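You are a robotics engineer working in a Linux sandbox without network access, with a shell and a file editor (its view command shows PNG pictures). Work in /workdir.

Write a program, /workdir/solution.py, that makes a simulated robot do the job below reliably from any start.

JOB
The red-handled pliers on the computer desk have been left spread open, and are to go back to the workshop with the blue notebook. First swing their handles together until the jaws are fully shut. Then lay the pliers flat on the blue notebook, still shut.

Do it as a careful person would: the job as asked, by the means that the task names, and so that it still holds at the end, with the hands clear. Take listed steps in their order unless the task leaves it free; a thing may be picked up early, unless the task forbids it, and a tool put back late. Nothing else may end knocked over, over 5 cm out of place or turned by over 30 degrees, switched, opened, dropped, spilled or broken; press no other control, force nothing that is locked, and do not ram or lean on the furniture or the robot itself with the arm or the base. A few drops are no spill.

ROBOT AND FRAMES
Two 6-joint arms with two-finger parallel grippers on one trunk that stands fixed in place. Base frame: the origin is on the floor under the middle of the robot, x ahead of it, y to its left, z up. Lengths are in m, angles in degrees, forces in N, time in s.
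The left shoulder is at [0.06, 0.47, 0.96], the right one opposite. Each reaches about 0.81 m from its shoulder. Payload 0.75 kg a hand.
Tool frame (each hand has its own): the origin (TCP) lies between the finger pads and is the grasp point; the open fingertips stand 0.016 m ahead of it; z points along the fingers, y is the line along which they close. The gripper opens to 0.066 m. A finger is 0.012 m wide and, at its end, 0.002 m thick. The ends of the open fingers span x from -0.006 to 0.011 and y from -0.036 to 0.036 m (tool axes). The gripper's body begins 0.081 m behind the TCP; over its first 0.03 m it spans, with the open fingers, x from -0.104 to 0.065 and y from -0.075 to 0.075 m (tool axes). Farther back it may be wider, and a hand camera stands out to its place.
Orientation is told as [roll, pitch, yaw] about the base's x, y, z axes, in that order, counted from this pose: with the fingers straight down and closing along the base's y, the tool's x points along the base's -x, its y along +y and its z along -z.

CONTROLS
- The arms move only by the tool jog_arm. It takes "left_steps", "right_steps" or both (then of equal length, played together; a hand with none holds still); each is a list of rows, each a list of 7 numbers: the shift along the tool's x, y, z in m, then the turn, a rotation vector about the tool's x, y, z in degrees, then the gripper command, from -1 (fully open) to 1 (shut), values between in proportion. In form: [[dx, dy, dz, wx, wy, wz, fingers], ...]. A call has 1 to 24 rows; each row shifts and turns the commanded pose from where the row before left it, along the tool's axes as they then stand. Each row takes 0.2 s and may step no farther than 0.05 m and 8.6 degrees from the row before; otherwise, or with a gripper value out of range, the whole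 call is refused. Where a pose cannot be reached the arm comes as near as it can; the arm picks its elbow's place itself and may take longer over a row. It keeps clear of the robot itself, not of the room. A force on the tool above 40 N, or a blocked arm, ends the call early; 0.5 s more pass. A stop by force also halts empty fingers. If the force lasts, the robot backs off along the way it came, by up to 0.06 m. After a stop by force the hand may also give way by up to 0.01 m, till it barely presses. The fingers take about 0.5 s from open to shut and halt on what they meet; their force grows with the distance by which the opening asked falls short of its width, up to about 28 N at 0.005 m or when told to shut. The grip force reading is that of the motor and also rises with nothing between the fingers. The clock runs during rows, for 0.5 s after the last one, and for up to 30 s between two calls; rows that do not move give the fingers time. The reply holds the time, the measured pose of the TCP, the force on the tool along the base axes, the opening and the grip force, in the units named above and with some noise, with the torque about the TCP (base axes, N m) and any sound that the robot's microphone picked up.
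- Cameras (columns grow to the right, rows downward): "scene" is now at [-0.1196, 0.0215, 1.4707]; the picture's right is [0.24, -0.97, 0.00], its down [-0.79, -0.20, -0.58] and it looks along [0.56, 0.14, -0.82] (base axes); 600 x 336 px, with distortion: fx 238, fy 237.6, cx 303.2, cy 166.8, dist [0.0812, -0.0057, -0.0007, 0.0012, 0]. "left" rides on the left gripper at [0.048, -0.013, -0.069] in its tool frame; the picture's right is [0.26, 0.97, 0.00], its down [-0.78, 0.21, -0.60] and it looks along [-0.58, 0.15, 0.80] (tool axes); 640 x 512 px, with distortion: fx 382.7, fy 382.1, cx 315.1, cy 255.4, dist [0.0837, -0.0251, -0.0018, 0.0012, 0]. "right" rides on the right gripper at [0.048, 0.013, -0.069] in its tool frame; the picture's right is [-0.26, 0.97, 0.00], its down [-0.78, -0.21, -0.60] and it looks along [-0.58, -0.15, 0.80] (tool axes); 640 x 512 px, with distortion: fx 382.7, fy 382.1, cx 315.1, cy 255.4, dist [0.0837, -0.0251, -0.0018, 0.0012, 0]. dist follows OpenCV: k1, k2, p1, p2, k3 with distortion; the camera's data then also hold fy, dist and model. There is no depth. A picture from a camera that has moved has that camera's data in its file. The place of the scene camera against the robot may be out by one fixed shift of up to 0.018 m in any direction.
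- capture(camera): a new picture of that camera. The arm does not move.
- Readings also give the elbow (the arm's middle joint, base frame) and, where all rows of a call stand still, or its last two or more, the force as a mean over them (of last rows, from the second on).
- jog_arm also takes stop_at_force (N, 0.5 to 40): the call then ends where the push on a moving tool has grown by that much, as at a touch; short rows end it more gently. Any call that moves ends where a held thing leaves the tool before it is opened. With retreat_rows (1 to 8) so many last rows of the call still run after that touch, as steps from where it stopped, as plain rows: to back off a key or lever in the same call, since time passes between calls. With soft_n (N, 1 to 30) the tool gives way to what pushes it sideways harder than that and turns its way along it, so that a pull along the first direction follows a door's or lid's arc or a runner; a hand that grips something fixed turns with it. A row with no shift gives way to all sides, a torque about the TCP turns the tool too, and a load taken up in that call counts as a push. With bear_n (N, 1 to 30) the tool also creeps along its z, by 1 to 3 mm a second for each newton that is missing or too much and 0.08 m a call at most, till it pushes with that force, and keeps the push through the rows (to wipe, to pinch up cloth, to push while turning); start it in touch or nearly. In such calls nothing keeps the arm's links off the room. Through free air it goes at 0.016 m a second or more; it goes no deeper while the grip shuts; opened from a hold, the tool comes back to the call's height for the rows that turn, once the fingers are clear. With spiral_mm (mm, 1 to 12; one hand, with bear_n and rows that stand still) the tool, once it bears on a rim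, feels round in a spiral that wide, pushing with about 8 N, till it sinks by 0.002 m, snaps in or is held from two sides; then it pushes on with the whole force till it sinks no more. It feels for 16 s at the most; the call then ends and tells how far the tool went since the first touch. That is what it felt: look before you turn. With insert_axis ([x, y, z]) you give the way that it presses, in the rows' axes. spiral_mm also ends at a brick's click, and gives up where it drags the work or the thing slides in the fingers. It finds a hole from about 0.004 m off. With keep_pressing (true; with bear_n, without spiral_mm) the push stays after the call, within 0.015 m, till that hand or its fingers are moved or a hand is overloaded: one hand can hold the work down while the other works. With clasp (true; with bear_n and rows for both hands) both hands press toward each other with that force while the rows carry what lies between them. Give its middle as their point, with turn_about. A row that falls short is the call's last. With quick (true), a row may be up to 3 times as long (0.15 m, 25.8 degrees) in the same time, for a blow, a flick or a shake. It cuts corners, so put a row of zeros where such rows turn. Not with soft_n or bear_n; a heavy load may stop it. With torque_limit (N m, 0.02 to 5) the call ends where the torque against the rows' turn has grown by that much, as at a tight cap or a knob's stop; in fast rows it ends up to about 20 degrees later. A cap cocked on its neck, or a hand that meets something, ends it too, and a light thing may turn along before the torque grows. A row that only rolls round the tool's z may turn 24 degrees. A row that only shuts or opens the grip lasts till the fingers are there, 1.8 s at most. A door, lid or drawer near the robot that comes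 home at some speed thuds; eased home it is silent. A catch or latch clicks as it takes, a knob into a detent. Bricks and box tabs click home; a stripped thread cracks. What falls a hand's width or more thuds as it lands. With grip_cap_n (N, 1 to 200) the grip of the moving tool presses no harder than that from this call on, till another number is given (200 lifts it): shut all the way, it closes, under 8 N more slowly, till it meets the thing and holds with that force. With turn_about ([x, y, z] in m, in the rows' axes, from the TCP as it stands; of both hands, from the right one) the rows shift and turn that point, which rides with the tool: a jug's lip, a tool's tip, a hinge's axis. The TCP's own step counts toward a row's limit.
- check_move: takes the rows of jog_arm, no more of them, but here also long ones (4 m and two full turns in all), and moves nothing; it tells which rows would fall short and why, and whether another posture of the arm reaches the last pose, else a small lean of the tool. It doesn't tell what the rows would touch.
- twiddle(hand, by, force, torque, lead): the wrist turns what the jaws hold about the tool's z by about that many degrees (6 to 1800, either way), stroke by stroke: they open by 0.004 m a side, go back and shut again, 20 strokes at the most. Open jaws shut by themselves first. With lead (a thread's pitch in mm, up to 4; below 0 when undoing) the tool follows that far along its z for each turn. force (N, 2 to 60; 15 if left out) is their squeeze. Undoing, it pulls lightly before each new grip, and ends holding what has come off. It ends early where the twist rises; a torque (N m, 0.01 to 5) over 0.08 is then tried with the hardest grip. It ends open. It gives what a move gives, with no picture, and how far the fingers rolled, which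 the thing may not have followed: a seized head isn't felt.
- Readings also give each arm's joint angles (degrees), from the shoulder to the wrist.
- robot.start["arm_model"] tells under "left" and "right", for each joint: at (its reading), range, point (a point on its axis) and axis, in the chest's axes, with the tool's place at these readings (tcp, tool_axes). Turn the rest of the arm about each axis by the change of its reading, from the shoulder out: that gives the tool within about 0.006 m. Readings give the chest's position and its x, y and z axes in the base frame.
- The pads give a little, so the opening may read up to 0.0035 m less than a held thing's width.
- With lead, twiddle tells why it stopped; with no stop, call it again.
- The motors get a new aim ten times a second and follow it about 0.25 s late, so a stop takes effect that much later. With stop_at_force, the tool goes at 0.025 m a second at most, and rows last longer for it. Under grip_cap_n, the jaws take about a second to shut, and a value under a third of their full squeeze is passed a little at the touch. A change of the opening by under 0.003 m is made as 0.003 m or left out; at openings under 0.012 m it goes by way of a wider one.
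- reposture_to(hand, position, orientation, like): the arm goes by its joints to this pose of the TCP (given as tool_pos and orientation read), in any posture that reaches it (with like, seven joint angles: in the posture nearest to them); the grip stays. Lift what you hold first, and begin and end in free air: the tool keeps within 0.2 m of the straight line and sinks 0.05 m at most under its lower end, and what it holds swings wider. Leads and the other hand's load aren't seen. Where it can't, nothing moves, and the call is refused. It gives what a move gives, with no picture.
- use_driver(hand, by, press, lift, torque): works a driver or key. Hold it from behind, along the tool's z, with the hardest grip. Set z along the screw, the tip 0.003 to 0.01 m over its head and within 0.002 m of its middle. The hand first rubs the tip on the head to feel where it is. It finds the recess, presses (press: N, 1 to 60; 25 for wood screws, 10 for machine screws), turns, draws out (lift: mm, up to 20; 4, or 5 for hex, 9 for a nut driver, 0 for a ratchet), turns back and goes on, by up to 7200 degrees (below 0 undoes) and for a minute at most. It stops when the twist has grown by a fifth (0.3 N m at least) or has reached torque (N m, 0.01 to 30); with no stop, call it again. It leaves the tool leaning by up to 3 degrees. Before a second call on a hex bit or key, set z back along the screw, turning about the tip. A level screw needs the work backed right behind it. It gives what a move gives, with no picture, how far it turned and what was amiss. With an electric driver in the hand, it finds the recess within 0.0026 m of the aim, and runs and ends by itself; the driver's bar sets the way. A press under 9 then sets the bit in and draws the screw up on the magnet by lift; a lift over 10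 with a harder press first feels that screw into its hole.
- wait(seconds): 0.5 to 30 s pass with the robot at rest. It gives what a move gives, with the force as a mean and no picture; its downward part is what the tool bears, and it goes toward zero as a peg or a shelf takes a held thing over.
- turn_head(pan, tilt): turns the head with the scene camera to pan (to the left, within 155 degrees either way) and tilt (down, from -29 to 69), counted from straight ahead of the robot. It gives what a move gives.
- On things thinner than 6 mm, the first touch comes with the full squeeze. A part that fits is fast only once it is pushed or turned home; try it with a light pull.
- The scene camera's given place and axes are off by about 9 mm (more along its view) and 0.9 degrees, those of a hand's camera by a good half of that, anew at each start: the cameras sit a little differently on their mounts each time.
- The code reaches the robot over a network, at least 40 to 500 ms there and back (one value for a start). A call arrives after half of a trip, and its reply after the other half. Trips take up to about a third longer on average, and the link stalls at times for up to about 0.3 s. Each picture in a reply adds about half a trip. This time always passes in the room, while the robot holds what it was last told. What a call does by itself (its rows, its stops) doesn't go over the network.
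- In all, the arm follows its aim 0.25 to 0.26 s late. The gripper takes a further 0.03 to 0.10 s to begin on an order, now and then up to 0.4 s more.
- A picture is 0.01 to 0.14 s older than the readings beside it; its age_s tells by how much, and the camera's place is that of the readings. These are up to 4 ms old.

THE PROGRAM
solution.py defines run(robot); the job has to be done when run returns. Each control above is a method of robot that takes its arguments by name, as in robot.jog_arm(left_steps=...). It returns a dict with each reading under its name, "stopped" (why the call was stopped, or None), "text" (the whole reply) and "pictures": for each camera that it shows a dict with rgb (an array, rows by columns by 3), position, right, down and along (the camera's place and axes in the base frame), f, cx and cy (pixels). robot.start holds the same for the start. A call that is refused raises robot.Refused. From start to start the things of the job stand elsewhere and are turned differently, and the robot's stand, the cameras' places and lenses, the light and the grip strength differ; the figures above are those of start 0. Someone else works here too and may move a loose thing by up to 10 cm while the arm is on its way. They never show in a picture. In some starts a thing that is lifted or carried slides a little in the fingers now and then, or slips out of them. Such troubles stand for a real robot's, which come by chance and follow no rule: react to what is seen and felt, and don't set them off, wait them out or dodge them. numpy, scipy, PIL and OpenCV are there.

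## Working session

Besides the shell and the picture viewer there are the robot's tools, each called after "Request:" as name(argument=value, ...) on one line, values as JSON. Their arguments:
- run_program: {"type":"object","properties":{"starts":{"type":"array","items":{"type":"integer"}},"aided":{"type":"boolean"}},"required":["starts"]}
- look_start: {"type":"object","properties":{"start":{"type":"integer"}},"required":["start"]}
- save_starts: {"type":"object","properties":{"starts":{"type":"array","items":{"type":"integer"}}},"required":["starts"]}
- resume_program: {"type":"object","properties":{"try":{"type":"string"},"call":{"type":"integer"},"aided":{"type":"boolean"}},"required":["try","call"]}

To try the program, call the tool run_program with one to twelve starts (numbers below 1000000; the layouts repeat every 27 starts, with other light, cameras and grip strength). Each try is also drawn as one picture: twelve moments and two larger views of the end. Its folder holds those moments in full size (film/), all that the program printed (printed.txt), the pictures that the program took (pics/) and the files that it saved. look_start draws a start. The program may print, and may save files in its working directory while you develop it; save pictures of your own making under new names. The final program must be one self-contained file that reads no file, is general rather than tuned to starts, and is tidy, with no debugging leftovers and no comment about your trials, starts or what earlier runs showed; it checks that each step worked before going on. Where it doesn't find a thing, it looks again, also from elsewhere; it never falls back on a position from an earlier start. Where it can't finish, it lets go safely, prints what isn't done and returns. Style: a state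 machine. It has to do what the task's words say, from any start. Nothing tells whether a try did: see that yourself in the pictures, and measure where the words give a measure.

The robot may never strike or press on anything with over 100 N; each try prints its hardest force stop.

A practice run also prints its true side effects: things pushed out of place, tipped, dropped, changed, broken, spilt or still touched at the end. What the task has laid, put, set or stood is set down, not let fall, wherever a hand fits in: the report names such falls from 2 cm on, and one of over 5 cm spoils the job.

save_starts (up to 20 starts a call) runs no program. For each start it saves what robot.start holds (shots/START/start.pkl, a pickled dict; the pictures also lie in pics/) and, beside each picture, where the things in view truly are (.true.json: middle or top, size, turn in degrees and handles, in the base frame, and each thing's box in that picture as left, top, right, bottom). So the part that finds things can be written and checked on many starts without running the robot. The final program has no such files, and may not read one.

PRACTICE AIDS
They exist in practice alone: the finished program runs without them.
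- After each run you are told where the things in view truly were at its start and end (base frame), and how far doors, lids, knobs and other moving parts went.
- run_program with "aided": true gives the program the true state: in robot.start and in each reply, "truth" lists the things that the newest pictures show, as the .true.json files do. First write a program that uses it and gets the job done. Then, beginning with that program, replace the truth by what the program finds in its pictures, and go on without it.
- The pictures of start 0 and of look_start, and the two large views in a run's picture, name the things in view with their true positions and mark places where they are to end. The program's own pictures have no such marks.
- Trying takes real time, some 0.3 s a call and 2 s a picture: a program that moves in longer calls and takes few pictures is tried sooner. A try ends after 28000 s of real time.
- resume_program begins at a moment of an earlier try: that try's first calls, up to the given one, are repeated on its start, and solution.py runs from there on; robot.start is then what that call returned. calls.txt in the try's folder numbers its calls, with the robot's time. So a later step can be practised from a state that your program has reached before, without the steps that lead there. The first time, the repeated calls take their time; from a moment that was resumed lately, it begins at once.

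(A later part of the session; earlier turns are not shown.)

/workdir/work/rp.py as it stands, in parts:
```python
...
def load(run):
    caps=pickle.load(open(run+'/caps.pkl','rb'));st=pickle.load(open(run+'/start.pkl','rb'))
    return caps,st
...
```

```bash
cd /workdir && ls runs/019_start1084 runs/019_start1084/pics | head -50 | tr '\n' ' '; cat > work/ends.py <<'E'
import sys,glob,cv2,numpy as np
ims=[]
for r in sorted(glob.glob(f'/workdir/runs/{sys.argv[1]}_*')):
    f=sorted(glob.glob(r+'/pics/*right.png'))[-1]
    im=cv2.resize(cv2.imread(f),(400,320));cv2.putText(im,r.split('start')[-1],(5,22),0,0.8,(0,255,255),2);ims.append(im)
while len(ims)%4: ims.append(0*ims[0])
cv2.imwrite('/workdir/work/a.png',np.vstack([np.hstack(ims[i:i+4]) for i in range(0,len(ims),4)]))
E
python3 work/ends.py 019; cut -c1-110 runs/019_start1084/calls.txt | tail -45
```

```text
runs/019_start1084: calls.txt film film.png pics printed.txt solution.py  runs/019_start1084/pics: 000_left.json 000_left.png 000_right.json 000_right.png 000_scene.json 000_scene.png 004_right.json 004_right.png 005_scene.json 005_scene.png 007_right.json 007_right.png 008_scene.json 008_scene.png 010_right.json 010_right.png 012_right.json 012_right.png 023_right.json 023_right.png 024_scene.json 024_scene.png 026_right.json 026_right.png 028_right.json 028_right.png 038_right.json 038_right.png 039_scene.json 039_scene.png 041_right.json 041_right.png 043_right.json 043_right.png 046_right.json 046_right.png 053_right.json 053_right.png 056_right.json 056_right.png 058_right.json 18 32.6 s jog_arm
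19 32.7 s capture
20 33.1 s capture
21 35.7 s jog_arm
22 35.7 s capture
23 37.9 s jog_arm
24 37.9 s capture
25 40.2 s jog_arm
26 44.9 s jog_arm
27 46.9 s jog_arm
28 49.3 s jog_arm
29 50.7 s jog_arm
30 53.0 s jog_arm
31 53.1 s capture
32 53.5 s capture
33 55.8 s jog_arm
34 55.9 s capture
35 58.0 s jog_arm
36 58.0 s capture
37 59.9 s jog_arm
38 60.0 s capture
39 61.6 s jog_arm
40 63.6 s jog_arm
41 65.2 s jog_arm
42 66.8 s jog_arm
43 69.5 s jog_arm
44 69.6 s capture
45 72.2 s jog_arm
46 72.2 s capture
47 76.6 s jog_arm
48 76.6 s capture
49 79.4 s jog_arm
50 79.5 s capture
51 79.9 s capture
52 82.1 s jog_arm
53 83.9 s jog_arm
54 85.7 s jog_arm
55 87.5 s jog_arm
56 89.4 s jog_arm
57 91.0 s jog_arm
58 92.8 s jog_arm
59 95.2 s jog_arm
60 96.5 s jog_arm
61 98.7 s jog_arm
62 98.8 s capture
```

View /workdir/work/a.png

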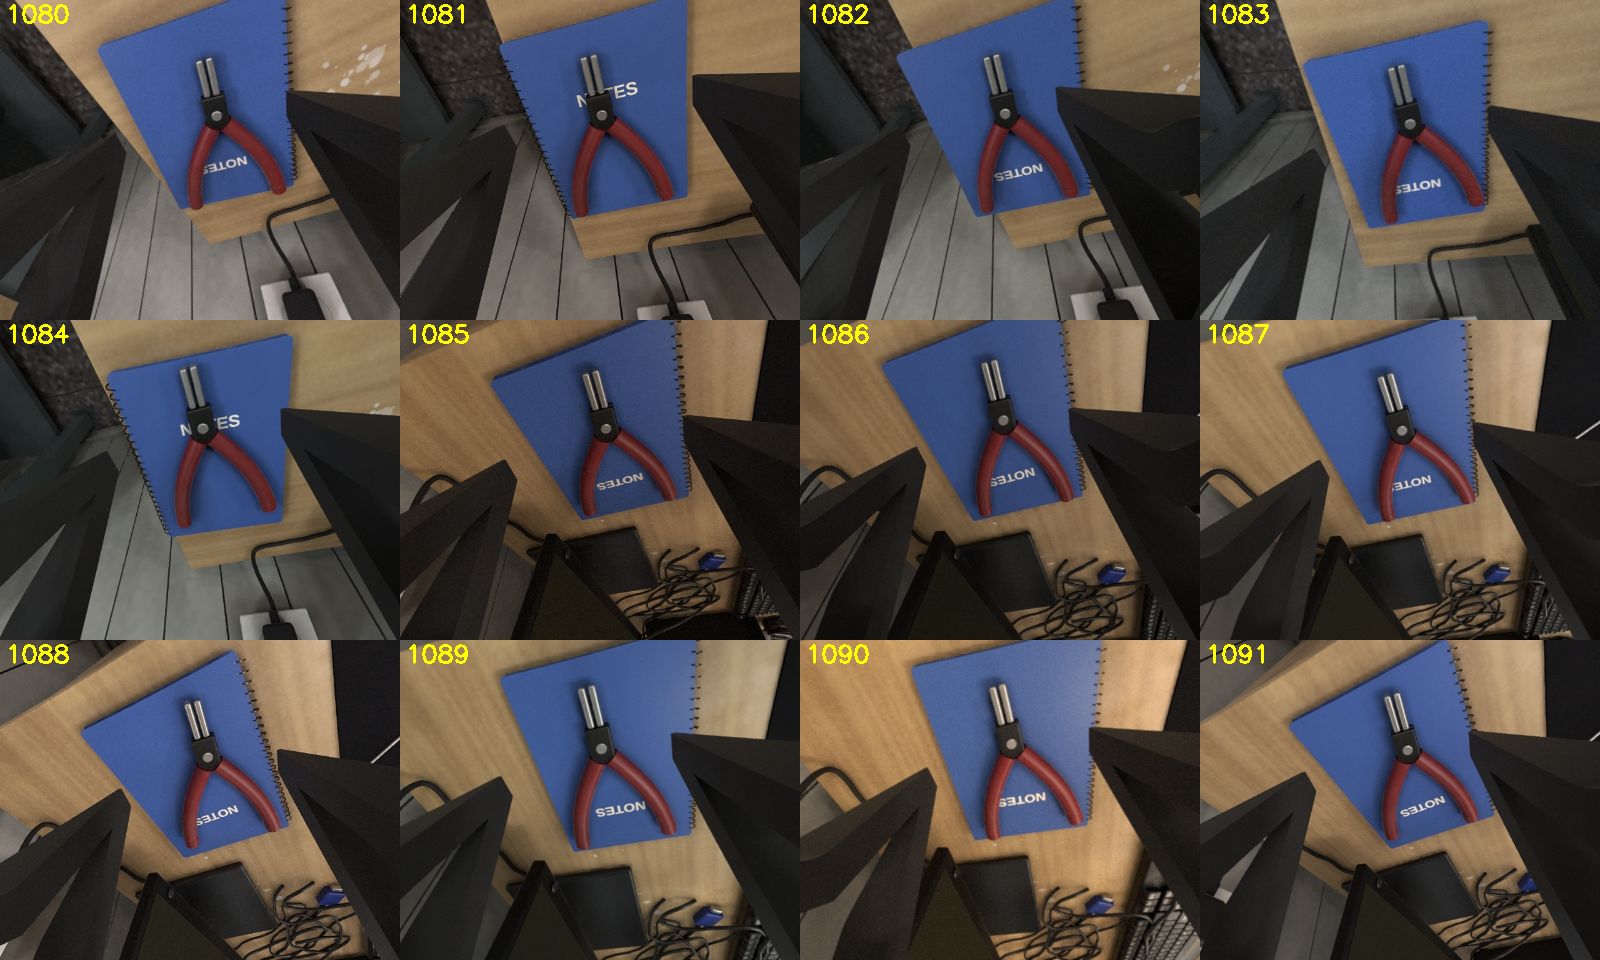

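```bash
cd /workdir && python3 - <<'E'
import cv2,numpy as np,json
r='runs/019_start1084/pics/'
ims=[]
for n in ('023','026','028','038','041','043','046','053'):
    im=cv2.resize(cv2.imread(r+n+'_right.png'),(400,320));im=(255*(im/255.)**0.7).astype(np.uint8);cv2.putText(im,n,(5,22),0,0.8,(0,255,255),2);ims.append(im)
    print(n,json.load(open(r+n+'_right.json')).get('position'))
cv2.imwrite('work/a.png',np.vstack([np.hstack(ims[:4]),np.hstack(ims[4:])]))
E
head -20 runs/019_start1084/calls.txt | tr '\n' ';'; cat runs/019_start1084/printed.txt
```

```text
023 [0.365, 0.0117, 0.969]
026 [0.3777, -0.0598, 0.8959]
028 [0.3821, -0.0786, 0.8735]
038 [0.3766, 0.0084, 0.9702]
041 [0.3772, 0.0113, 0.8657]
043 [0.3779, -0.0229, 0.8487]
046 [0.3788, -0.0223, 0.8496]
053 [0.3789, -0.0267, 0.8291]
1 3.6 s jog_arm;2 5.8 s jog_arm;3 5.8 s capture;4 6.4 s capture;5 10.4 s jog_arm;6 10.4 s capture;7 10.9 s capture;8 13.4 s jog_arm;9 13.5 s capture;10 15.6 s jog_arm;11 15.6 s capture;12 18.0 s jog_arm;13 19.6 s jog_arm;14 24.3 s jog_arm;15 26.3 s jog_arm;16 28.9 s jog_arm;17 30.3 s jog_arm;18 32.6 s jog_arm;19 32.7 s capture;20 33.1 s capture;SHUT: stopped in row 16 (right hand): the held thing left the tool; the commanded pose is now the measured one
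```

View /workdir/work/a.png

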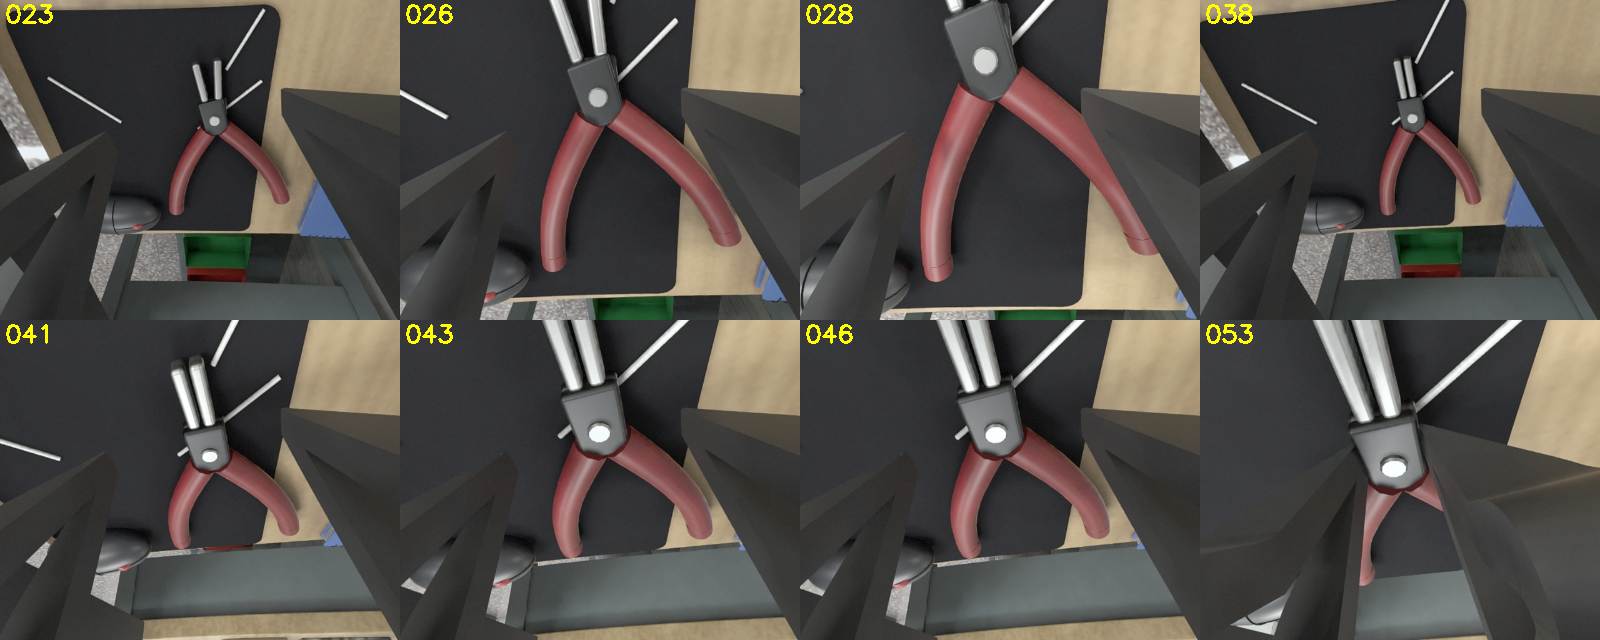

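Request:
run_program(starts=[1092,1093,1094,1095,1096,1097,1098,1099,1100,1101,1102,1103])

```text
start 1092: the program ran to its end; ended at 94 s after 52 calls; force stops 0; side effects: none; picture: runs/020_start1092/film.png
truly, at the start (base frame, m): pliers' moving handle middle [0.41, -0.166, 0.762], turned to 24.9 degrees (shut 0.0, open 25.0); pliers middle [0.335, -0.164, 0.764], turned 90.0 degrees; notebook middle [0.553, -0.175, 0.756], turned 0.0 degrees; keyboard enter key middle [0.324, 0.161, 0.774], slid to -0.0 (shut 0.0, open 0.003); computer mouse middle [0.25, -0.26, 0.77], turned 0.0 degrees; loose cable tie middle [0.388, -0.075, 0.754]; loose data lead middle [0.408, 0.134, 0.778]; loose cable tie middle [0.378, -0.128, 0.754]; mouse mat middle [0.309, -0.18, 0.751], turned 0.0 degrees; computer keyboard middle [0.313, 0.213, 0.765], turned -92.0 degrees; video plug middle [0.453, 0.137, 0.758], turned -30.0 degrees; computer monitor plug middle [0.775, -0.2, 0.87], turned -90.0 degrees; monitor power button middle [0.651, -0.07, 0.809], slid to -0.0 (shut 0.0, open 0.003); keyboard F3 key middle [0.395, 0.352, 0.777], slid to -0.0 (shut 0.0, open 0.003); computer monitor middle [0.659, 0.165, 0.932], turned -90.0 degrees
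truly, at the end (base frame, m): pliers' moving handle middle [0.52, -0.154, 0.772], turned to -0.0 degrees (shut 0.0, open 25.0); pliers middle [0.575, -0.173, 0.772], turned -89.0 degrees; notebook middle [0.553, -0.175, 0.756], turned 0.0 degrees; computer monitor plug middle [0.775, -0.2, 0.87], turned -90.0 degrees; monitor power button middle [0.651, -0.07, 0.809], slid to -0.0 (shut 0.0, open 0.003); computer power button middle [0.354, 0.497, 1.085], slid to -0.0 (shut 0.0, open 0.003); loose cable tie middle [0.379, -0.129, 0.754]; computer monitor cord middle [0.732, -0.103, 0.778]; loose cable tie middle [0.388, -0.075, 0.754]; mouse mat middle [0.309, -0.18, 0.751], turned 0.0 degrees; keyboard enter key middle [0.324, 0.161, 0.774], slid to -0.0 (shut 0.0, open 0.003); computer keyboard middle [0.313, 0.213, 0.765], turned -92.0 degrees; computer mouse middle [0.25, -0.26, 0.77], turned 0.0 degrees; keyboard F3 key middle [0.395, 0.352, 0.777], slid to -0.0 (shut 0.0, open 0.003); loose data lead middle [0.408, 0.134, 0.778]; keyboard F2 key middle [0.395, 0.372, 0.777], slid to -0.0 (shut 0.0, open 0.003)
truly, parts that move: pliers' moving handle turns from 0 (shut) to 25 (open) degrees: 24.9 at the start, -0 to 24.9 on the way, -0 at the end; keyboard enter key slides from 0 (shut) to 3 (open) mm: -0 at the start, -0 to -0 on the way, -0 at the end; monitor power button slides from 0 (shut) to 3 (open) mm: -0 at the start, -0 to -0 on the way, -0 at the end; keyboard F3 key slides from 0 (shut) to 3 (open) mm: -0 at the start, -0 to -0 on the way, -0 at the end; computer power button slides from 0 (shut) to 3 (open) mm: -0 at the start, -0 to -0 on the way, -0 at the end; keyboard F2 key slides from 0 (shut) to 3 (open) mm: -0 at the start, -0 to -0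 on the way, -0 at the end; keyboard F1 key slides from 0 (shut) to 3 (open) mm: -0 at the start, -0 to -0 on the way, -0 at the end; keyboard escape key slides from 0 (shut) to 3 (open) mm: -0 at the start, -0 to -0 on the way, -0 at the end
SHUT: stopped in row 15 (right hand): the held thing left the tool; the commanded pose is now the measured one

start 1093: the program ran to its end; ended at 89 s after 50 calls; force stops 0; side effects: none; picture: runs/020_start1093/film.png
truly, at the start (base frame, m): pliers' moving handle middle [0.41, -0.116, 0.762], turned to 24.9 degrees (shut 0.0, open 25.0); pliers middle [0.335, -0.114, 0.764], turned 90.0 degrees; notebook middle [0.553, -0.125, 0.756], turned 0.0 degrees; computer mouse middle [0.25, -0.21, 0.77], turned 0.0 degrees; loose cable tie middle [0.248, -0.071, 0.754]; loose cable tie middle [0.388, -0.025, 0.754]; loose cable tie middle [0.378, -0.078, 0.754]; mouse mat middle [0.309, -0.13, 0.751], turned 0.0 degrees; keyboard enter key middle [0.324, 0.211, 0.774], slid to -0.0 (shut 0.0, open 0.003); loose data lead middle [0.408, 0.184, 0.778]; video plug middle [0.453, 0.187, 0.758], turned -30.0 degrees; computer keyboard middle [0.313, 0.263, 0.765], turned -92.0 degrees; monitor power button middle [0.651, -0.02, 0.809], slid to -0.0 (shut 0.0, open 0.003)
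truly, at the end (base frame, m): pliers' moving handle middle [0.517, -0.105, 0.772], turned to -0.0 degrees (shut 0.0, open 25.0); pliers middle [0.568, -0.13, 0.772], turned -97.0 degrees; notebook middle [0.553, -0.125, 0.756], turned 0.0 degrees; computer monitor plug middle [0.775, -0.15, 0.87], turned -90.0 degrees; monitor power button middle [0.651, -0.02, 0.809], slid to -0.0 (shut 0.0, open 0.003); loose cable tie middle [0.378, -0.078, 0.754]; loose cable tie middle [0.388, -0.025, 0.754]; computer monitor cord middle [0.732, -0.053, 0.778]; mouse mat middle [0.309, -0.13, 0.751], turned 0.0 degrees; keyboard enter key middle [0.324, 0.211, 0.774], slid to -0.0 (shut 0.0, open 0.003); computer keyboard middle [0.313, 0.263, 0.765], turned -92.0 degrees; computer mouse middle [0.25, -0.21, 0.77], turned 0.0 degrees; loose data lead middle [0.408, 0.184, 0.778]; keyboard F3 key middle [0.395, 0.402, 0.777], slid to -0.0 (shut 0.0, open 0.003); video plug middle [0.453, 0.187, 0.758], turned -30.0 degrees; keyboard F2 key middle [0.395, 0.422, 0.777], slid to -0.0 (shut 0.0, open 0.003)
truly, parts that move: pliers' moving handle turns from 0 (shut) to 25 (open) degrees: 24.9 at the start, -0 to 25 on the way, -0 at the end; keyboard enter key slides from 0 (shut) to 3 (open) mm: -0 at the start, -0 to -0 on the way, -0 at the end; monitor power button slides from 0 (shut) to 3 (open) mm: -0 at the start, -0 to -0 on the way, -0 at the end; keyboard F3 key slides from 0 (shut) to 3 (open) mm: -0 at the start, -0 to -0 on the way, -0 at the end; keyboard F2 key slides from 0 (shut) to 3 (open) mm: -0 at the start, -0 to -0 on the way, -0 at the end; keyboard F1 key slides from 0 (shut) to 3 (open) mm: -0 at the start, -0 to -0 on the way, -0 at the end; keyboard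 escape key slides from 0 (shut) to 3 (open) mm: -0 at the start, -0 to -0 on the way, -0 at the end

start 1094: the program ran to its end; ended at 83 s after 50 calls; force stops 0; side effects: none; picture: runs/020_start1094/film.png
truly, at the start (base frame, m): pliers' moving handle middle [0.41, -0.166, 0.762], turned to 24.9 degrees (shut 0.0, open 25.0); pliers middle [0.335, -0.164, 0.764], turned 90.0 degrees; notebook middle [0.553, -0.175, 0.756], turned 0.0 degrees; computer mouse middle [0.25, -0.26, 0.77], turned 0.0 degrees; keyboard enter key middle [0.324, 0.161, 0.774], slid to -0.0 (shut 0.0, open 0.003); mouse mat middle [0.309, -0.18, 0.751], turned 0.0 degrees; loose data lead middle [0.408, 0.134, 0.778]; loose cable tie middle [0.388, -0.075, 0.754]; loose cable tie middle [0.378, -0.128, 0.754]; computer keyboard middle [0.313, 0.213, 0.765], turned -92.0 degrees; video plug middle [0.453, 0.137, 0.758], turned -30.0 degrees; monitor power button middle [0.651, -0.07, 0.809], slid to -0.0 (shut 0.0, open 0.003)
truly, at the end (base frame, m): pliers' moving handle middle [0.532, -0.159, 0.772], turned to -0.0 degrees (shut 0.0, open 25.0); pliers middle [0.587, -0.174, 0.772], turned -86.0 degrees; notebook middle [0.553, -0.175, 0.756], turned 0.0 degrees; computer monitor plug middle [0.775, -0.2, 0.87], turned -90.0 degrees; monitor power button middle [0.651, -0.07, 0.809], slid to -0.0 (shut 0.0, open 0.003); computer power button middle [0.354, 0.497, 1.085], slid to -0.0 (shut 0.0, open 0.003); computer monitor cord middle [0.732, -0.103, 0.778]; loose cable tie middle [0.377, -0.127, 0.754]; loose cable tie middle [0.388, -0.075, 0.754]; keyboard enter key middle [0.324, 0.161, 0.774], slid to -0.0 (shut 0.0, open 0.003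); mouse mat middle [0.309, -0.18, 0.751], turned 0.0 degrees; computer keyboard middle [0.313, 0.213, 0.765], turned -92.0 degrees; keyboard F3 key middle [0.395, 0.352, 0.777], slid to -0.0 (shut 0.0, open 0.003); loose data lead middle [0.408, 0.134, 0.778]; keyboard F2 key middle [0.395, 0.372, 0.777], slid to -0.0 (shut 0.0, open 0.003); keyboard F1 key middle [0.396, 0.393, 0.777], slid to -0.0 (shut 0.0, open 0.003)
truly, parts that move: pliers' moving handle turns from 0 (shut) to 25 (open) degrees: 24.9 at the start, -0 to 24.9 on the way, -0 at the end; keyboard enter key slides from 0 (shut) to 3 (open) mm: -0 at the start, -0 to -0 on the way, -0 at the end; monitor power button slides from 0 (shut) to 3 (open) mm: -0 at the start, -0 to -0 on the way, -0 at the end; computer power button slides from 0 (shut) to 3 (open) mm: -0 at the start, -0 to -0 on the way, -0 at the end; keyboard F3 key slides from 0 (shut) to 3 (open) mm: -0 at the start, -0 to -0 on the way, -0 at the end; keyboard F2 key slides from 0 (shut) to 3 (open) mm: -0 at the start, -0 to -0 on the way, -0 at the end; keyboard F1 key slides from 0 (shut) to 3 (open) mm: -0 at the start, -0 to -0 on the way, -0 at the end; keyboard escape key slides from 0 (shut) to 3 (open) mm: -0 at the start, -0 to -0 on the way, -0 at the end
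SHUT: stopped in row 16 (right hand): the held thing left the tool; the commanded pose is now the measured one

start 1095: the program ran to its end; ended at 86 s after 53 calls; force stops 0; side effects: none; picture: runs/020_start1095/film.png
truly, at the start (base frame, m): pliers' moving handle middle [0.41, -0.116, 0.762], turned to 24.9 degrees (shut 0.0, open 25.0); pliers middle [0.335, -0.114, 0.764], turned 90.0 degrees; notebook middle [0.553, -0.125, 0.756], turned 0.0 degrees; computer mouse middle [0.25, -0.21, 0.77], turned 0.0 degrees; loose cable tie middle [0.248, -0.071, 0.754]; loose cable tie middle [0.388, -0.025, 0.754]; mouse mat middle [0.309, -0.13, 0.751], turned 0.0 degrees; loose cable tie middle [0.378, -0.078, 0.754]; keyboard enter key middle [0.324, 0.211, 0.774], slid to -0.0 (shut 0.0, open 0.003); loose data lead middle [0.408, 0.184, 0.778]; video plug middle [0.453, 0.187, 0.758], turned -30.0 degrees; computer keyboard middle [0.313, 0.263, 0.765], turned -92.0 degrees; monitor power button middle [0.651, -0.02, 0.809], slid to -0.0 (shut 0.0, open 0.003); computer monitor plug middle [0.775, -0.15, 0.87], turned -90.0 degrees
truly, at the end (base frame, m): pliers' moving handle middle [0.535, -0.106, 0.772], turned to 0.0 degrees (shut 0.0, open 25.0); pliers middle [0.591, -0.121, 0.772], turned -86.0 degrees; notebook middle [0.553, -0.125, 0.756], turned 0.0 degrees; computer monitor plug middle [0.775, -0.15, 0.87], turned -90.0 degrees; monitor power button middle [0.651, -0.02, 0.809], slid to -0.0 (shut 0.0, open 0.003); computer monitor cord middle [0.732, -0.053, 0.778]; loose cable tie middle [0.378, -0.078, 0.754]; computer power button middle [0.354, 0.547, 1.085], slid to -0.0 (shut 0.0, open 0.003); loose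 cable tie middle [0.388, -0.025, 0.754]; keyboard enter key middle [0.324, 0.211, 0.774], slid to -0.0 (shut 0.0, open 0.003); computer keyboard middle [0.313, 0.263, 0.765], turned -92.0 degrees; mouse mat middle [0.309, -0.13, 0.751], turned 0.0 degrees; loose data lead middle [0.408, 0.184, 0.778]; keyboard F3 key middle [0.395, 0.402, 0.777], slid to -0.0 (shut 0.0, open 0.003); computer mouse middle [0.25, -0.21, 0.77], turned 0.0 degrees; keyboard F2 key middle [0.395, 0.422, 0.777], slid to -0.0 (shut 0.0, open 0.003)
truly, parts that move: pliers' moving handle turns from 0 (shut) to 25 (open) degrees: 24.9 at the start, -0 to 24.9 on the way, 0 at the end; keyboard enter key slides from 0 (shut) to 3 (open) mm: -0 at the start, -0 to -0 on the way, -0 at the end; monitor power button slides from 0 (shut) to 3 (open) mm: -0 at the start, -0 to -0 on the way, -0 at the end; computer power button slides from 0 (shut) to 3 (open) mm: -0 at the start, -0 to -0 on the way, -0 at the end; keyboard F3 key slides from 0 (shut) to 3 (open) mm: -0 at the start, -0 to -0 on the way, -0 at the end; keyboard F2 key slides from 0 (shut) to 3 (open) mm: -0 at the start, -0 to -0 on the way, -0 at the end; keyboard F1 key slides from 0 (shut) to 3 (open) mm: -0 at the start, -0 to -0 on the way, -0 at the end
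SHUT: stopped in row 17 (right hand): the held thing left the tool; the commanded pose is now the measured one

start 1096: the program ran to its end; ended at 93 s after 53 calls; force stops 0; side effects: none; picture: runs/020_start1096/film.png
truly, at the start (base frame, m): pliers' moving handle middle [0.41, -0.116, 0.762], turned to 24.9 degrees (shut 0.0, open 25.0); pliers middle [0.335, -0.114, 0.764], turned 90.0 degrees; notebook middle [0.553, -0.125, 0.756], turned 0.0 degrees; computer mouse middle [0.25, -0.21, 0.77], turned 0.0 degrees; loose cable tie middle [0.388, -0.025, 0.754]; loose data lead middle [0.408, 0.184, 0.778]; loose cable tie middle [0.378, -0.078, 0.754]; mouse mat middle [0.309, -0.13, 0.751], turned 0.0 degrees; keyboard enter key middle [0.324, 0.211, 0.774], slid to -0.0 (shut 0.0, open 0.003); video plug middle [0.453, 0.187, 0.758], turned -30.0 degrees; computer keyboard middle [0.313, 0.263, 0.765], turned -92.0 degrees; monitor power button middle [0.651, -0.02, 0.809], slid to -0.0 (shut 0.0, open 0.003); computer monitor middle [0.659, 0.215, 0.932], turned -90.0 degrees; keyboard F3 key middle [0.395, 0.402, 0.777], slid to -0.0 (shut 0.0, open 0.003); keyboard F2 key middle [0.395, 0.422, 0.777], slid to -0.0 (shut 0.0, open 0.003); computer monitor plug middle [0.775, -0.15, 0.87], turned -90.0 degrees
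truly, at the end (base frame, m): pliers' moving handle middle [0.523, -0.102, 0.772], turned to -0.0 degrees (shut 0.0, open 25.0); pliers middle [0.575, -0.128, 0.772], turned -97.0 degrees; notebook middle [0.553, -0.125, 0.756], turned 0.0 degrees; computer monitor plug middle [0.775, -0.15, 0.87], turned -90.0 degrees; monitor power button middle [0.651, -0.02, 0.809], slid to -0.0 (shut 0.0, open 0.003); loose cable tie middle [0.378, -0.078, 0.754]; computer monitor cord middle [0.732, -0.053, 0.778]; loose cable tie middle [0.388, -0.025, 0.754]; mouse mat middle [0.309, -0.13, 0.751], turned 0.0 degrees; keyboard enter key middle [0.324, 0.211, 0.774], slid to -0.0 (shut 0.0, open 0.003); computer keyboard middle [0.313, 0.263, 0.765], turned -92.0 degrees; computer mouse middle [0.25, -0.21, 0.77], turned 0.0 degrees; loose data lead middle [0.408, 0.184, 0.778]; keyboard F3 key middle [0.395, 0.402, 0.777], slid to -0.0 (shut 0.0, open 0.003); keyboard F2 key middle [0.395, 0.422, 0.777], slid to -0.0 (shut 0.0, open 0.003); video plug middle [0.453, 0.187, 0.758], turned -30.0 degrees
truly, parts that move: pliers' moving handle turns from 0 (shut) to 25 (open) degrees: 24.9 at the start, -0 to 24.9 on the way, -0 at the end; keyboard enter key slides from 0 (shut) to 3 (open) mm: -0 at the start, -0 to -0 on the way, -0 at the end; monitor power button slides from 0 (shut) to 3 (open) mm: -0 at the start, -0 to -0 on the way, -0 at the end; keyboard F3 key slides from 0 (shut) to 3 (open) mm: -0 at the start, -0 to -0 on the way, -0 at the end; keyboard F2 key slides from 0 (shut) to 3 (open) mm: -0 at the start, -0 to -0 on the way, -0 at the end; keyboard F1 key slides from 0 (shut) to 3 (open) mm: -0 at the start, -0 to -0 on the way, -0 at the end; keyboard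 escape key slides from 0 (shut) to 3 (open) mm: -0 at the start, -0 to -0 on the way, -0 at the end
SHUT: stopped in row 16 (right hand): the held thing left the tool; the commanded pose is now the measured one

start 1097: the program ran to its end; ended at 97 s after 49 calls; force stops 0; side effects: none; picture: runs/020_start1097/film.png
truly, at the start (base frame, m): pliers' moving handle middle [0.41, -0.116, 0.762], turned to 24.9 degrees (shut 0.0, open 25.0); pliers middle [0.335, -0.114, 0.764], turned 90.0 degrees; notebook middle [0.553, -0.125, 0.756], turned 0.0 degrees; computer mouse middle [0.25, -0.21, 0.77], turned 0.0 degrees; mouse mat middle [0.309, -0.13, 0.751], turned 0.0 degrees; loose cable tie middle [0.388, -0.025, 0.754]; loose cable tie middle [0.378, -0.078, 0.754]; keyboard enter key middle [0.324, 0.211, 0.774], slid to -0.0 (shut 0.0, open 0.003); loose data lead middle [0.408, 0.184, 0.778]; video plug middle [0.453, 0.187, 0.758], turned -30.0 degrees; computer keyboard middle [0.313, 0.263, 0.765], turned -92.0 degrees; monitor power button middle [0.651, -0.02, 0.809], slid to -0.0 (shut 0.0, open 0.003); computer monitor plug middle [0.775, -0.15, 0.87], turned -90.0 degrees
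truly, at the end (base frame, m): pliers' moving handle middle [0.528, -0.113, 0.772], turned to -0.0 degrees (shut 0.0, open 25.0); pliers middle [0.583, -0.129, 0.772], turned -87.0 degrees; notebook middle [0.554, -0.125, 0.756], turned 0.0 degrees; computer monitor plug middle [0.775, -0.15, 0.87], turned -90.0 degrees; monitor power button middle [0.651, -0.02, 0.809], slid to -0.0 (shut 0.0, open 0.003); computer monitor cord middle [0.732, -0.053, 0.778]; loose cable tie middle [0.378, -0.079, 0.754]; loose cable tie middle [0.388, -0.025, 0.754]; keyboard enter key middle [0.324, 0.211, 0.774], slid to -0.0 (shut 0.0, open 0.003); mouse mat middle [0.309, -0.13, 0.751], turned 0.0 degrees; computer keyboard middle [0.313, 0.263, 0.765], turned -92.0 degrees; loose data lead middle [0.408, 0.184, 0.778]; computer mouse middle [0.25, -0.21, 0.77], turned 0.0 degrees; keyboard F3 key middle [0.395, 0.402, 0.777], slid to -0.0 (shut 0.0, open 0.003); video plug middle [0.453, 0.187, 0.758], turned -30.0 degrees; computer tower middle [0.501, 0.597, 0.949], turned -90.0 degrees
truly, parts that move: pliers' moving handle turns from 0 (shut) to 25 (open) degrees: 24.9 at the start, -0 to 24.9 on the way, -0 at the end; keyboard enter key slides from 0 (shut) to 3 (open) mm: -0 at the start, -0 to -0 on the way, -0 at the end; monitor power button slides from 0 (shut) to 3 (open) mm: -0 at the start, -0 to -0 on the way, -0 at the end; keyboard F3 key slides from 0 (shut) to 3 (open) mm: -0 at the start, -0 to -0 on the way, -0 at the end; keyboard F2 key slides from 0 (shut) to 3 (open) mm: -0 at the start, -0 to -0 on the way, -0 at the end
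SHUT: stopped in row 16 (right hand): the held thing left the tool; the commanded pose is now the measured one

start 1098: the program ran to its end; ended at 80 s after 49 calls; force stops 0; side effects: none; picture: runs/020_start1098/film.png
truly, at the start (base frame, m): pliers' moving handle middle [0.41, -0.116, 0.762], turned to 24.9 degrees (shut 0.0, open 25.0); pliers middle [0.335, -0.114, 0.764], turned 90.0 degrees; notebook middle [0.553, -0.125, 0.756], turned 0.0 degrees; loose data lead middle [0.408, 0.184, 0.778]; loose cable tie middle [0.388, -0.025, 0.754]; keyboard enter key middle [0.324, 0.211, 0.774], slid to -0.0 (shut 0.0, open 0.003); loose cable tie middle [0.378, -0.078, 0.754]; video plug middle [0.453, 0.187, 0.758], turned -30.0 degrees; computer keyboard middle [0.313, 0.263, 0.765], turned -92.0 degrees; computer mouse middle [0.25, -0.21, 0.77], turned 0.0 degrees; mouse mat middle [0.309, -0.13, 0.751], turned 0.0 degrees; monitor power button middle [0.651, -0.02, 0.809], slid to -0.0 (shut 0.0, open 0.003); computer monitor middle [0.659, 0.215, 0.932], turned -90.0 degrees; keyboard F3 key middle [0.395, 0.402, 0.777], slid to -0.0 (shut 0.0, open 0.003); keyboard F2 key middle [0.395, 0.422, 0.777], slid to -0.0 (shut 0.0, open 0.003); keyboard F1 key middle [0.396, 0.443, 0.777], slid to -0.0 (shut 0.0, open 0.003)
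truly, at the end (base frame, m): pliers' moving handle middle [0.53, -0.109, 0.772], turned to -0.0 degrees (shut 0.0, open 25.0); pliers middle [0.585, -0.126, 0.772], turned -88.0 degrees; notebook middle [0.553, -0.125, 0.756], turned 0.0 degrees; computer monitor plug middle [0.775, -0.15, 0.87], turned -90.0 degrees; monitor power button middle [0.651, -0.02, 0.809], slid to -0.0 (shut 0.0, open 0.003); computer monitor cord middle [0.732, -0.053, 0.778]; loose cable tie middle [0.377, -0.077, 0.754]; computer power button middle [0.354, 0.547, 1.085], slid to -0.0 (shut 0.0, open 0.003); loose cable tie middle [0.388, -0.025, 0.754]; keyboard enter key middle [0.324, 0.211, 0.774], slid to -0.0 (shut 0.0, open 0.003); mouse mat middle [0.309, -0.13, 0.751], turned 0.0 degrees; computer keyboard middle [0.313, 0.263, 0.765], turned -92.0 degrees; loose data lead middle [0.408, 0.184, 0.778]; computer mouse middle [0.25, -0.21, 0.77], turned 0.0 degrees; keyboard F3 key middle [0.395, 0.402, 0.777], slid to -0.0 (shut 0.0, open 0.003); keyboard F2 key middle [0.395, 0.422, 0.777], slid to -0.0 (shut 0.0, open 0.003)
truly, parts that move: pliers' moving handle turns from 0 (shut) to 25 (open) degrees: 24.9 at the start, -0 to 24.9 on the way, -0 at the end; keyboard enter key slides from 0 (shut) to 3 (open) mm: -0 at the start, -0 to -0 on the way, -0 at the end; monitor power button slides from 0 (shut) to 3 (open) mm: -0 at the start, -0 to -0 on the way, -0 at the end; keyboard F3 key slides from 0 (shut) to 3 (open) mm: -0 at the start, -0 to -0 on the way, -0 at the end; keyboard F2 key slides from 0 (shut) to 3 (open) mm: -0 at the start, -0 to -0 on the way, -0 at the end; keyboard F1 key slides from 0 (shut) to 3 (open) mm: -0 at the start, -0 to -0 on the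 way, -0 at the end; keyboard escape key slides from 0 (shut) to 3 (open) mm: -0 at the start, -0 to -0 on the way, -0 at the end; computer power button slides from 0 (shut) to 3 (open) mm: -0 at the start, -0 to -0 on the way, -0 at the end
SHUT: stopped in row 17 (right hand): the held thing left the tool; the commanded pose is now the measured one

start 1099: the program ran to its end; ended at 141 s after 73 calls; force stops 0; side effects: none; picture: runs/020_start1099/film.png
truly, at the start (base frame, m): pliers' moving handle middle [0.41, -0.116, 0.762], turned to 24.9 degrees (shut 0.0, open 25.0); pliers middle [0.335, -0.114, 0.764], turned 90.0 degrees; notebook middle [0.553, -0.125, 0.756], turned 0.0 degrees; computer mouse middle [0.25, -0.21, 0.77], turned 0.0 degrees; keyboard enter key middle [0.324, 0.211, 0.774], slid to -0.0 (shut 0.0, open 0.003); loose cable tie middle [0.248, -0.071, 0.754]; loose cable tie middle [0.388, -0.025, 0.754]; loose data lead middle [0.408, 0.184, 0.778]; mouse mat middle [0.309, -0.13, 0.751], turned 0.0 degrees; loose cable tie middle [0.378, -0.078, 0.754]; computer keyboard middle [0.313, 0.263, 0.765], turned -92.0 degrees; video plug middle [0.453, 0.187, 0.758], turned -30.0 degrees; monitor power button middle [0.651, -0.02, 0.809], slid to -0.0 (shut 0.0, open 0.003)
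truly, at the end (base frame, m): pliers' moving handle middle [0.522, -0.105, 0.772], turned to -0.0 degrees (shut 0.0, open 25.0); pliers middle [0.574, -0.128, 0.772], turned -94.0 degrees; notebook middle [0.553, -0.125, 0.756], turned 0.0 degrees; computer monitor plug middle [0.775, -0.15, 0.87], turned -90.0 degrees; monitor power button middle [0.651, -0.02, 0.809], slid to -0.0 (shut 0.0, open 0.003); loose cable tie middle [0.377, -0.077, 0.754]; computer monitor cord middle [0.732, -0.053, 0.778]; loose cable tie middle [0.388, -0.025, 0.754]; mouse mat middle [0.309, -0.13, 0.751], turned 0.0 degrees; keyboard enter key middle [0.324, 0.211, 0.774], slid to -0.0 (shut 0.0, open 0.003); computer keyboard middle [0.313, 0.263, 0.765], turned -92.0 degrees; loose data lead middle [0.408, 0.184, 0.778]; computer mouse middle [0.25, -0.21, 0.77], turned 0.0 degrees; keyboard F3 key middle [0.395, 0.402, 0.777], slid to -0.0 (shut 0.0, open 0.003); keyboard F2 key middle [0.395, 0.422, 0.777], slid to -0.0 (shut 0.0, open 0.003); loose cable tie middle [0.249, -0.071, 0.754]
truly, parts that move: pliers' moving handle turns from 0 (shut) to 25 (open) degrees: 24.9 at the start, -0 to 25 on the way, -0 at the end; keyboard enter key slides from 0 (shut) to 3 (open) mm: -0 at the start, -0 to -0 on the way, -0 at the end; monitor power button slides from 0 (shut) to 3 (open) mm: -0 at the start, -0 to -0 on the way, -0 at the end; keyboard F3 key slides from 0 (shut) to 3 (open) mm: -0 at the start, -0 to -0 on the way, -0 at the end; keyboard F2 key slides from 0 (shut) to 3 (open) mm: -0 at the start, -0 to -0 on the way, -0 at the end; keyboard F1 key slides from 0 (shut) to 3 (open) mm: -0 at the start, -0 to -0 on the way, -0 at the end; keyboard escape key slides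 from 0 (shut) to 3 (open) mm: -0 at the start, -0 to -0 on the way, -0 at the end
SHUT: stopped in row 17 (right hand): the held thing left the tool; the commanded pose is now the measured one

start 1100: the program ran to its end; ended at 81 s after 49 calls; force stops 0; side effects: none; picture: runs/020_start1100/film.png
truly, at the start (base frame, m): pliers' moving handle middle [0.41, -0.116, 0.762], turned to 24.9 degrees (shut 0.0, open 25.0); pliers middle [0.335, -0.114, 0.764], turned 90.0 degrees; notebook middle [0.553, -0.125, 0.756], turned 0.0 degrees; loose cable tie middle [0.388, -0.025, 0.754]; loose cable tie middle [0.378, -0.078, 0.754]; loose data lead middle [0.408, 0.184, 0.778]; mouse mat middle [0.309, -0.13, 0.751], turned 0.0 degrees; keyboard enter key middle [0.324, 0.211, 0.774], slid to -0.0 (shut 0.0, open 0.003); computer mouse middle [0.25, -0.21, 0.77], turned 0.0 degrees; video plug middle [0.453, 0.187, 0.758], turned -30.0 degrees; computer keyboard middle [0.313, 0.263, 0.765], turned -92.0 degrees; monitor power button middle [0.651, -0.02, 0.809], slid to -0.0 (shut 0.0, open 0.003); computer monitor middle [0.659, 0.215, 0.932], turned -90.0 degrees; keyboard F3 key middle [0.395, 0.402, 0.777], slid to -0.0 (shut 0.0, open 0.003); computer monitor plug middle [0.775, -0.15, 0.87], turned -90.0 degrees
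truly, at the end (base frame, m): pliers' moving handle middle [0.528, -0.11, 0.772], turned to 0.0 degrees (shut 0.0, open 25.0); pliers middle [0.583, -0.127, 0.772], turned -87.0 degrees; notebook middle [0.553, -0.125, 0.756], turned 0.0 degrees; computer monitor plug middle [0.775, -0.15, 0.87], turned -90.0 degrees; monitor power button middle [0.651, -0.02, 0.809], slid to -0.0 (shut 0.0, open 0.003); computer monitor cord middle [0.732, -0.053, 0.778]; loose cable tie middle [0.377, -0.077, 0.754]; loose cable tie middle [0.388, -0.025, 0.754]; mouse mat middle [0.309, -0.13, 0.751], turned 0.0 degrees; computer power button middle [0.354, 0.547, 1.085], slid to -0.0 (shut 0.0, open 0.003); keyboard enter key middle [0.324, 0.211, 0.774], slid to -0.0 (shut 0.0, open 0.003); computer keyboard middle [0.313, 0.263, 0.765], turned -92.0 degrees; loose data lead middle [0.408, 0.184, 0.778]; computer mouse middle [0.25, -0.21, 0.77], turned 0.0 degrees; keyboard F3 key middle [0.395, 0.402, 0.777], slid to -0.0 (shut 0.0, open 0.003); keyboard F2 key middle [0.395, 0.422, 0.777], slid to -0.0 (shut 0.0, open 0.003)
truly, parts that move: pliers' moving handle turns from 0 (shut) to 25 (open) degrees: 24.9 at the start, -0 to 24.9 on the way, 0 at the end; keyboard enter key slides from 0 (shut) to 3 (open) mm: -0 at the start, -0 to -0 on the way, -0 at the end; monitor power button slides from 0 (shut) to 3 (open) mm: -0 at the start, -0 to -0 on the way, -0 at the end; keyboard F3 key slides from 0 (shut) to 3 (open) mm: -0 at the start, -0 to -0 on the way, -0 at the end; computer power button slides from 0 (shut) to 3 (open) mm: -0 at the start, -0 to -0 on the way, -0 at the end; keyboard F2 key slides from 0 (shut) to 3 (open) mm: -0 at the start, -0 to -0 on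 the way, -0 at the end; keyboard F1 key slides from 0 (shut) to 3 (open) mm: -0 at the start, -0 to -0 on the way, -0 at the end; keyboard escape key slides from 0 (shut) to 3 (open) mm: -0 at the start, -0 to -0 on the way, -0 at the end
SHUT: stopped in row 16 (right hand): the held thing left the tool; the commanded pose is now the measured one

start 1101: the program ran to its end; ended at 97 s after 51 calls; force stops 0; side effects: none; picture: runs/020_start1101/film.png
truly, at the start (base frame, m): pliers' moving handle middle [0.41, -0.116, 0.762], turned to 24.9 degrees (shut 0.0, open 25.0); pliers middle [0.335, -0.114, 0.764], turned 90.0 degrees; notebook middle [0.553, -0.125, 0.756], turned 0.0 degrees; loose cable tie middle [0.388, -0.025, 0.754]; loose cable tie middle [0.378, -0.078, 0.754]; loose cable tie middle [0.248, -0.071, 0.754]; loose data lead middle [0.408, 0.184, 0.778]; mouse mat middle [0.309, -0.13, 0.751], turned 0.0 degrees; computer mouse middle [0.25, -0.21, 0.77], turned 0.0 degrees; keyboard enter key middle [0.324, 0.211, 0.774], slid to -0.0 (shut 0.0, open 0.003); video plug middle [0.453, 0.187, 0.758], turned -30.0 degrees; computer keyboard middle [0.313, 0.263, 0.765], turned -92.0 degrees; monitor power button middle [0.651, -0.02, 0.809], slid to -0.0 (shut 0.0, open 0.003); computer monitor middle [0.659, 0.215, 0.932], turned -90.0 degrees; keyboard F3 key middle [0.395, 0.402, 0.777], slid to -0.0 (shut 0.0, open 0.003); computer monitor cord middle [0.732, -0.053, 0.778]
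truly, at the end (base frame, m): pliers' moving handle middle [0.528, -0.11, 0.772], turned to -0.0 degrees (shut 0.0, open 25.0); pliers middle [0.583, -0.127, 0.772], turned -88.0 degrees; notebook middle [0.553, -0.125, 0.756], turned 0.0 degrees; computer monitor plug middle [0.775, -0.15, 0.87], turned -90.0 degrees; monitor power button middle [0.651, -0.02, 0.809], slid to -0.0 (shut 0.0, open 0.003); computer monitor cord middle [0.732, -0.053, 0.778]; loose cable tie middle [0.378, -0.078, 0.754]; loose cable tie middle [0.388, -0.025, 0.754]; mouse mat middle [0.309, -0.13, 0.751], turned 0.0 degrees; keyboard enter key middle [0.324, 0.211, 0.774], slid to -0.0 (shut 0.0, open 0.003); computer keyboard middle [0.313, 0.263, 0.765], turned -92.0 degrees; loose data lead middle [0.408, 0.184, 0.778]; computer mouse middle [0.25, -0.21, 0.77], turned 0.0 degrees; keyboard F3 key middle [0.395, 0.402, 0.777], slid to -0.0 (shut 0.0, open 0.003); keyboard F2 key middle [0.395, 0.422, 0.777], slid to -0.0 (shut 0.0, open 0.003); video plug middle [0.453, 0.187, 0.758], turned -30.0 degrees
truly, parts that move: pliers' moving handle turns from 0 (shut) to 25 (open) degrees: 24.9 at the start, -0 to 24.9 on the way, -0 at the end; keyboard enter key slides from 0 (shut) to 3 (open) mm: -0 at the start, -0 to -0 on the way, -0 at the end; monitor power button slides from 0 (shut) to 3 (open) mm: -0 at the start, -0 to -0 on the way, -0 at the end; keyboard F3 key slides from 0 (shut) to 3 (open) mm: -0 at the start, -0 to -0 on the way, -0 at the end; keyboard F2 key slides from 0 (shut) to 3 (open) mm: -0 at the start, -0 to -0 on the way, -0 at the end; keyboard F1 key slides from 0 (shut) to 3 (open) mm: -0 at the start, -0 to -0 on the way, -0 at the end; keyboard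 escape key slides from 0 (shut) to 3 (open) mm: -0 at the start, -0 to -0 on the way, -0 at the end

start 1102: the program ran to its end; ended at 107 s after 68 calls; force stops 0; side effects: none; picture: runs/020_start1102/film.png
truly, at the start (base frame, m): pliers' moving handle middle [0.41, -0.116, 0.762], turned to 24.9 degrees (shut 0.0, open 25.0); pliers middle [0.335, -0.114, 0.764], turned 90.0 degrees; notebook middle [0.553, -0.125, 0.756], turned 0.0 degrees; loose cable tie middle [0.388, -0.025, 0.754]; loose data lead middle [0.408, 0.184, 0.778]; loose cable tie middle [0.378, -0.078, 0.754]; keyboard enter key middle [0.324, 0.211, 0.774], slid to -0.0 (shut 0.0, open 0.003); loose cable tie middle [0.248, -0.071, 0.754]; video plug middle [0.453, 0.187, 0.758], turned -30.0 degrees; mouse mat middle [0.309, -0.13, 0.751], turned 0.0 degrees; computer keyboard middle [0.313, 0.263, 0.765], turned -92.0 degrees; computer mouse middle [0.25, -0.21, 0.77], turned 0.0 degrees; monitor power button middle [0.651, -0.02, 0.809], slid to -0.0 (shut 0.0, open 0.003); computer monitor middle [0.659, 0.215, 0.932], turned -90.0 degrees; keyboard F3 key middle [0.395, 0.402, 0.777], slid to -0.0 (shut 0.0, open 0.003); keyboard F2 key middle [0.395, 0.422, 0.777], slid to -0.0 (shut 0.0, open 0.003)
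truly, at the end (base frame, m): pliers' moving handle middle [0.526, -0.107, 0.772], turned to -0.0 degrees (shut 0.0, open 25.0); pliers middle [0.58, -0.127, 0.772], turned -91.0 degrees; notebook middle [0.553, -0.125, 0.756], turned 0.0 degrees; computer monitor plug middle [0.775, -0.15, 0.87], turned -90.0 degrees; monitor power button middle [0.651, -0.02, 0.809], slid to -0.0 (shut 0.0, open 0.003); loose cable tie middle [0.378, -0.079, 0.754]; computer monitor cord middle [0.732, -0.053, 0.778]; loose cable tie middle [0.388, -0.025, 0.754]; mouse mat middle [0.309, -0.13, 0.751], turned 0.0 degrees; computer power button middle [0.354, 0.547, 1.085], slid to -0.0 (shut 0.0, open 0.003); keyboard enter key middle [0.324, 0.211, 0.774], slid to -0.0 (shut 0.0, open 0.003); computer keyboard middle [0.313, 0.263, 0.765], turned -92.0 degrees; loose data lead middle [0.408, 0.184, 0.778]; computer mouse middle [0.25, -0.21, 0.77], turned 0.0 degrees; keyboard F3 key middle [0.395, 0.402, 0.777], slid to -0.0 (shut 0.0, open 0.003); keyboard F2 key middle [0.395, 0.422, 0.777], slid to -0.0 (shut 0.0, open 0.003)
truly, parts that move: pliers' moving handle turns from 0 (shut) to 25 (open) degrees: 24.9 at the start, -0 to 24.9 on the way, -0 at the end; keyboard enter key slides from 0 (shut) to 3 (open) mm: -0 at the start, -0 to -0 on the way, -0 at the end; monitor power button slides from 0 (shut) to 3 (open) mm: -0 at the start, -0 to -0 on the way, -0 at the end; keyboard F3 key slides from 0 (shut) to 3 (open) mm: -0 at the start, -0 to -0 on the way, -0 at the end; keyboard F2 key slides from 0 (shut) to 3 (open) mm: -0 at the start, -0 to -0 on the way, -0 at the end; keyboard F1 key slides from 0 (shut) to 3 (open) mm: -0 at the start, -0 to -0 on the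 way, -0 at the end; keyboard escape key slides from 0 (shut) to 3 (open) mm: -0 at the start, -0 to -0 on the way, -0 at the end; computer power button slides from 0 (shut) to 3 (open) mm: -0 at the start, -0 to -0 on the way, -0 at the end
CARRY: stopped in row 6 (right hand): the held thing left the tool; the commanded pose is now the measured one

start 1103: the program ran to its end; ended at 108 s after 65 calls; force stops 0; side effects: none; picture: runs/020_start1103/film.png
truly, at the start (base frame, m): pliers' moving handle middle [0.41, -0.116, 0.762], turned to 24.9 degrees (shut 0.0, open 25.0); pliers middle [0.335, -0.114, 0.764], turned 90.0 degrees; notebook middle [0.553, -0.125, 0.756], turned 0.0 degrees; loose data lead middle [0.408, 0.184, 0.778]; video plug middle [0.453, 0.187, 0.758], turned -30.0 degrees; loose cable tie middle [0.388, -0.025, 0.754]; keyboard enter key middle [0.324, 0.211, 0.774], slid to -0.0 (shut 0.0, open 0.003); computer keyboard middle [0.313, 0.263, 0.765], turned -92.0 degrees; computer monitor middle [0.659, 0.215, 0.932], turned -90.0 degrees; mouse mat middle [0.309, -0.13, 0.751], turned 0.0 degrees; computer mouse middle [0.25, -0.21, 0.77], turned 0.0 degrees; serial cable middle [0.595, 0.389, 0.795]; computer monitor cord middle [0.732, -0.053, 0.778]; steel coupon middle [0.421, -0.769, 0.805], turned -87.0 degrees; steel coupon middle [0.463, -0.769, 0.805], turned -85.0 degrees; steel coupon middle [0.377, -0.768, 0.805], turned -92.0 degrees
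truly, at the end (base frame, m): pliers' moving handle middle [0.531, -0.107, 0.772], turned to -0.0 degrees (shut 0.0, open 25.0); pliers middle [0.586, -0.125, 0.772], turned -89.0 degrees; notebook middle [0.553, -0.125, 0.756], turned 0.0 degrees; monitor power button middle [0.651, -0.02, 0.809], slid to -0.0 (shut 0.0, open 0.003); computer monitor cord middle [0.732, -0.053, 0.778]; loose cable tie middle [0.388, -0.025, 0.754]; mouse mat middle [0.309, -0.13, 0.751], turned 0.0 degrees; keyboard enter key middle [0.324, 0.211, 0.774], slid to -0.0 (shut 0.0, open 0.003); computer keyboard middle [0.313, 0.263, 0.765], turned -92.0 degrees; loose data lead middle [0.408, 0.184, 0.778]; computer mouse middle [0.25, -0.21, 0.77], turned 0.0 degrees; video plug middle [0.453, 0.187, 0.758], turned -30.0 degrees; computer tower middle [0.501, 0.597, 0.949], turned -90.0 degrees; network cable middle [0.567, 0.439, 0.798]; serial cable middle [0.595, 0.389, 0.795]; computer monitor middle [0.659, 0.215, 0.932], turned -90.0 degrees
truly, parts that move: pliers' moving handle turns from 0 (shut) to 25 (open) degrees: 24.9 at the start, -0 to 24.9 on the way, -0 at the end; keyboard enter key slides from 0 (shut) to 3 (open) mm: -0 at the start, -0 to -0 on the way, -0 at the end; monitor power button slides from 0 (shut) to 3 (open) mm: -0 at the start, -0 to -0 on the way, -0 at the end
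SHUT: stopped in row 16 (right hand): the held thing left the tool; the commanded pose is now the measured one
```

```bash
cd /workdir && python3 work/ends.py 020 && cp work/a.png work/ends020.png && python3 - <<'E'
import cv2,numpy as np,glob
rows=[]
for s in (1099,1102,1103):
    fs=sorted(glob.glob(f'runs/020_start{s}/pics/*right.png'))[2:]
    print(s,len(fs))
    ims=[]
    for f in fs[:20]:
        im=cv2.resize(cv2.imread(f),(160,128));im=(255*(im/255.)**0.7).astype(np.uint8);cv2.putText(im,f'{s}:'+f[-13:-10],(3,12),0,0.45,(0,255,255),1);ims.append(im)
    while len(ims)<20: ims.append(0*ims[0])
    rows+= [np.hstack(ims[:10]),np.hstack(ims[10:])]
cv2.imwrite('work/b.png',np.vstack(rows))
E
```

```text
1099 17
1102 18
1103 17
```

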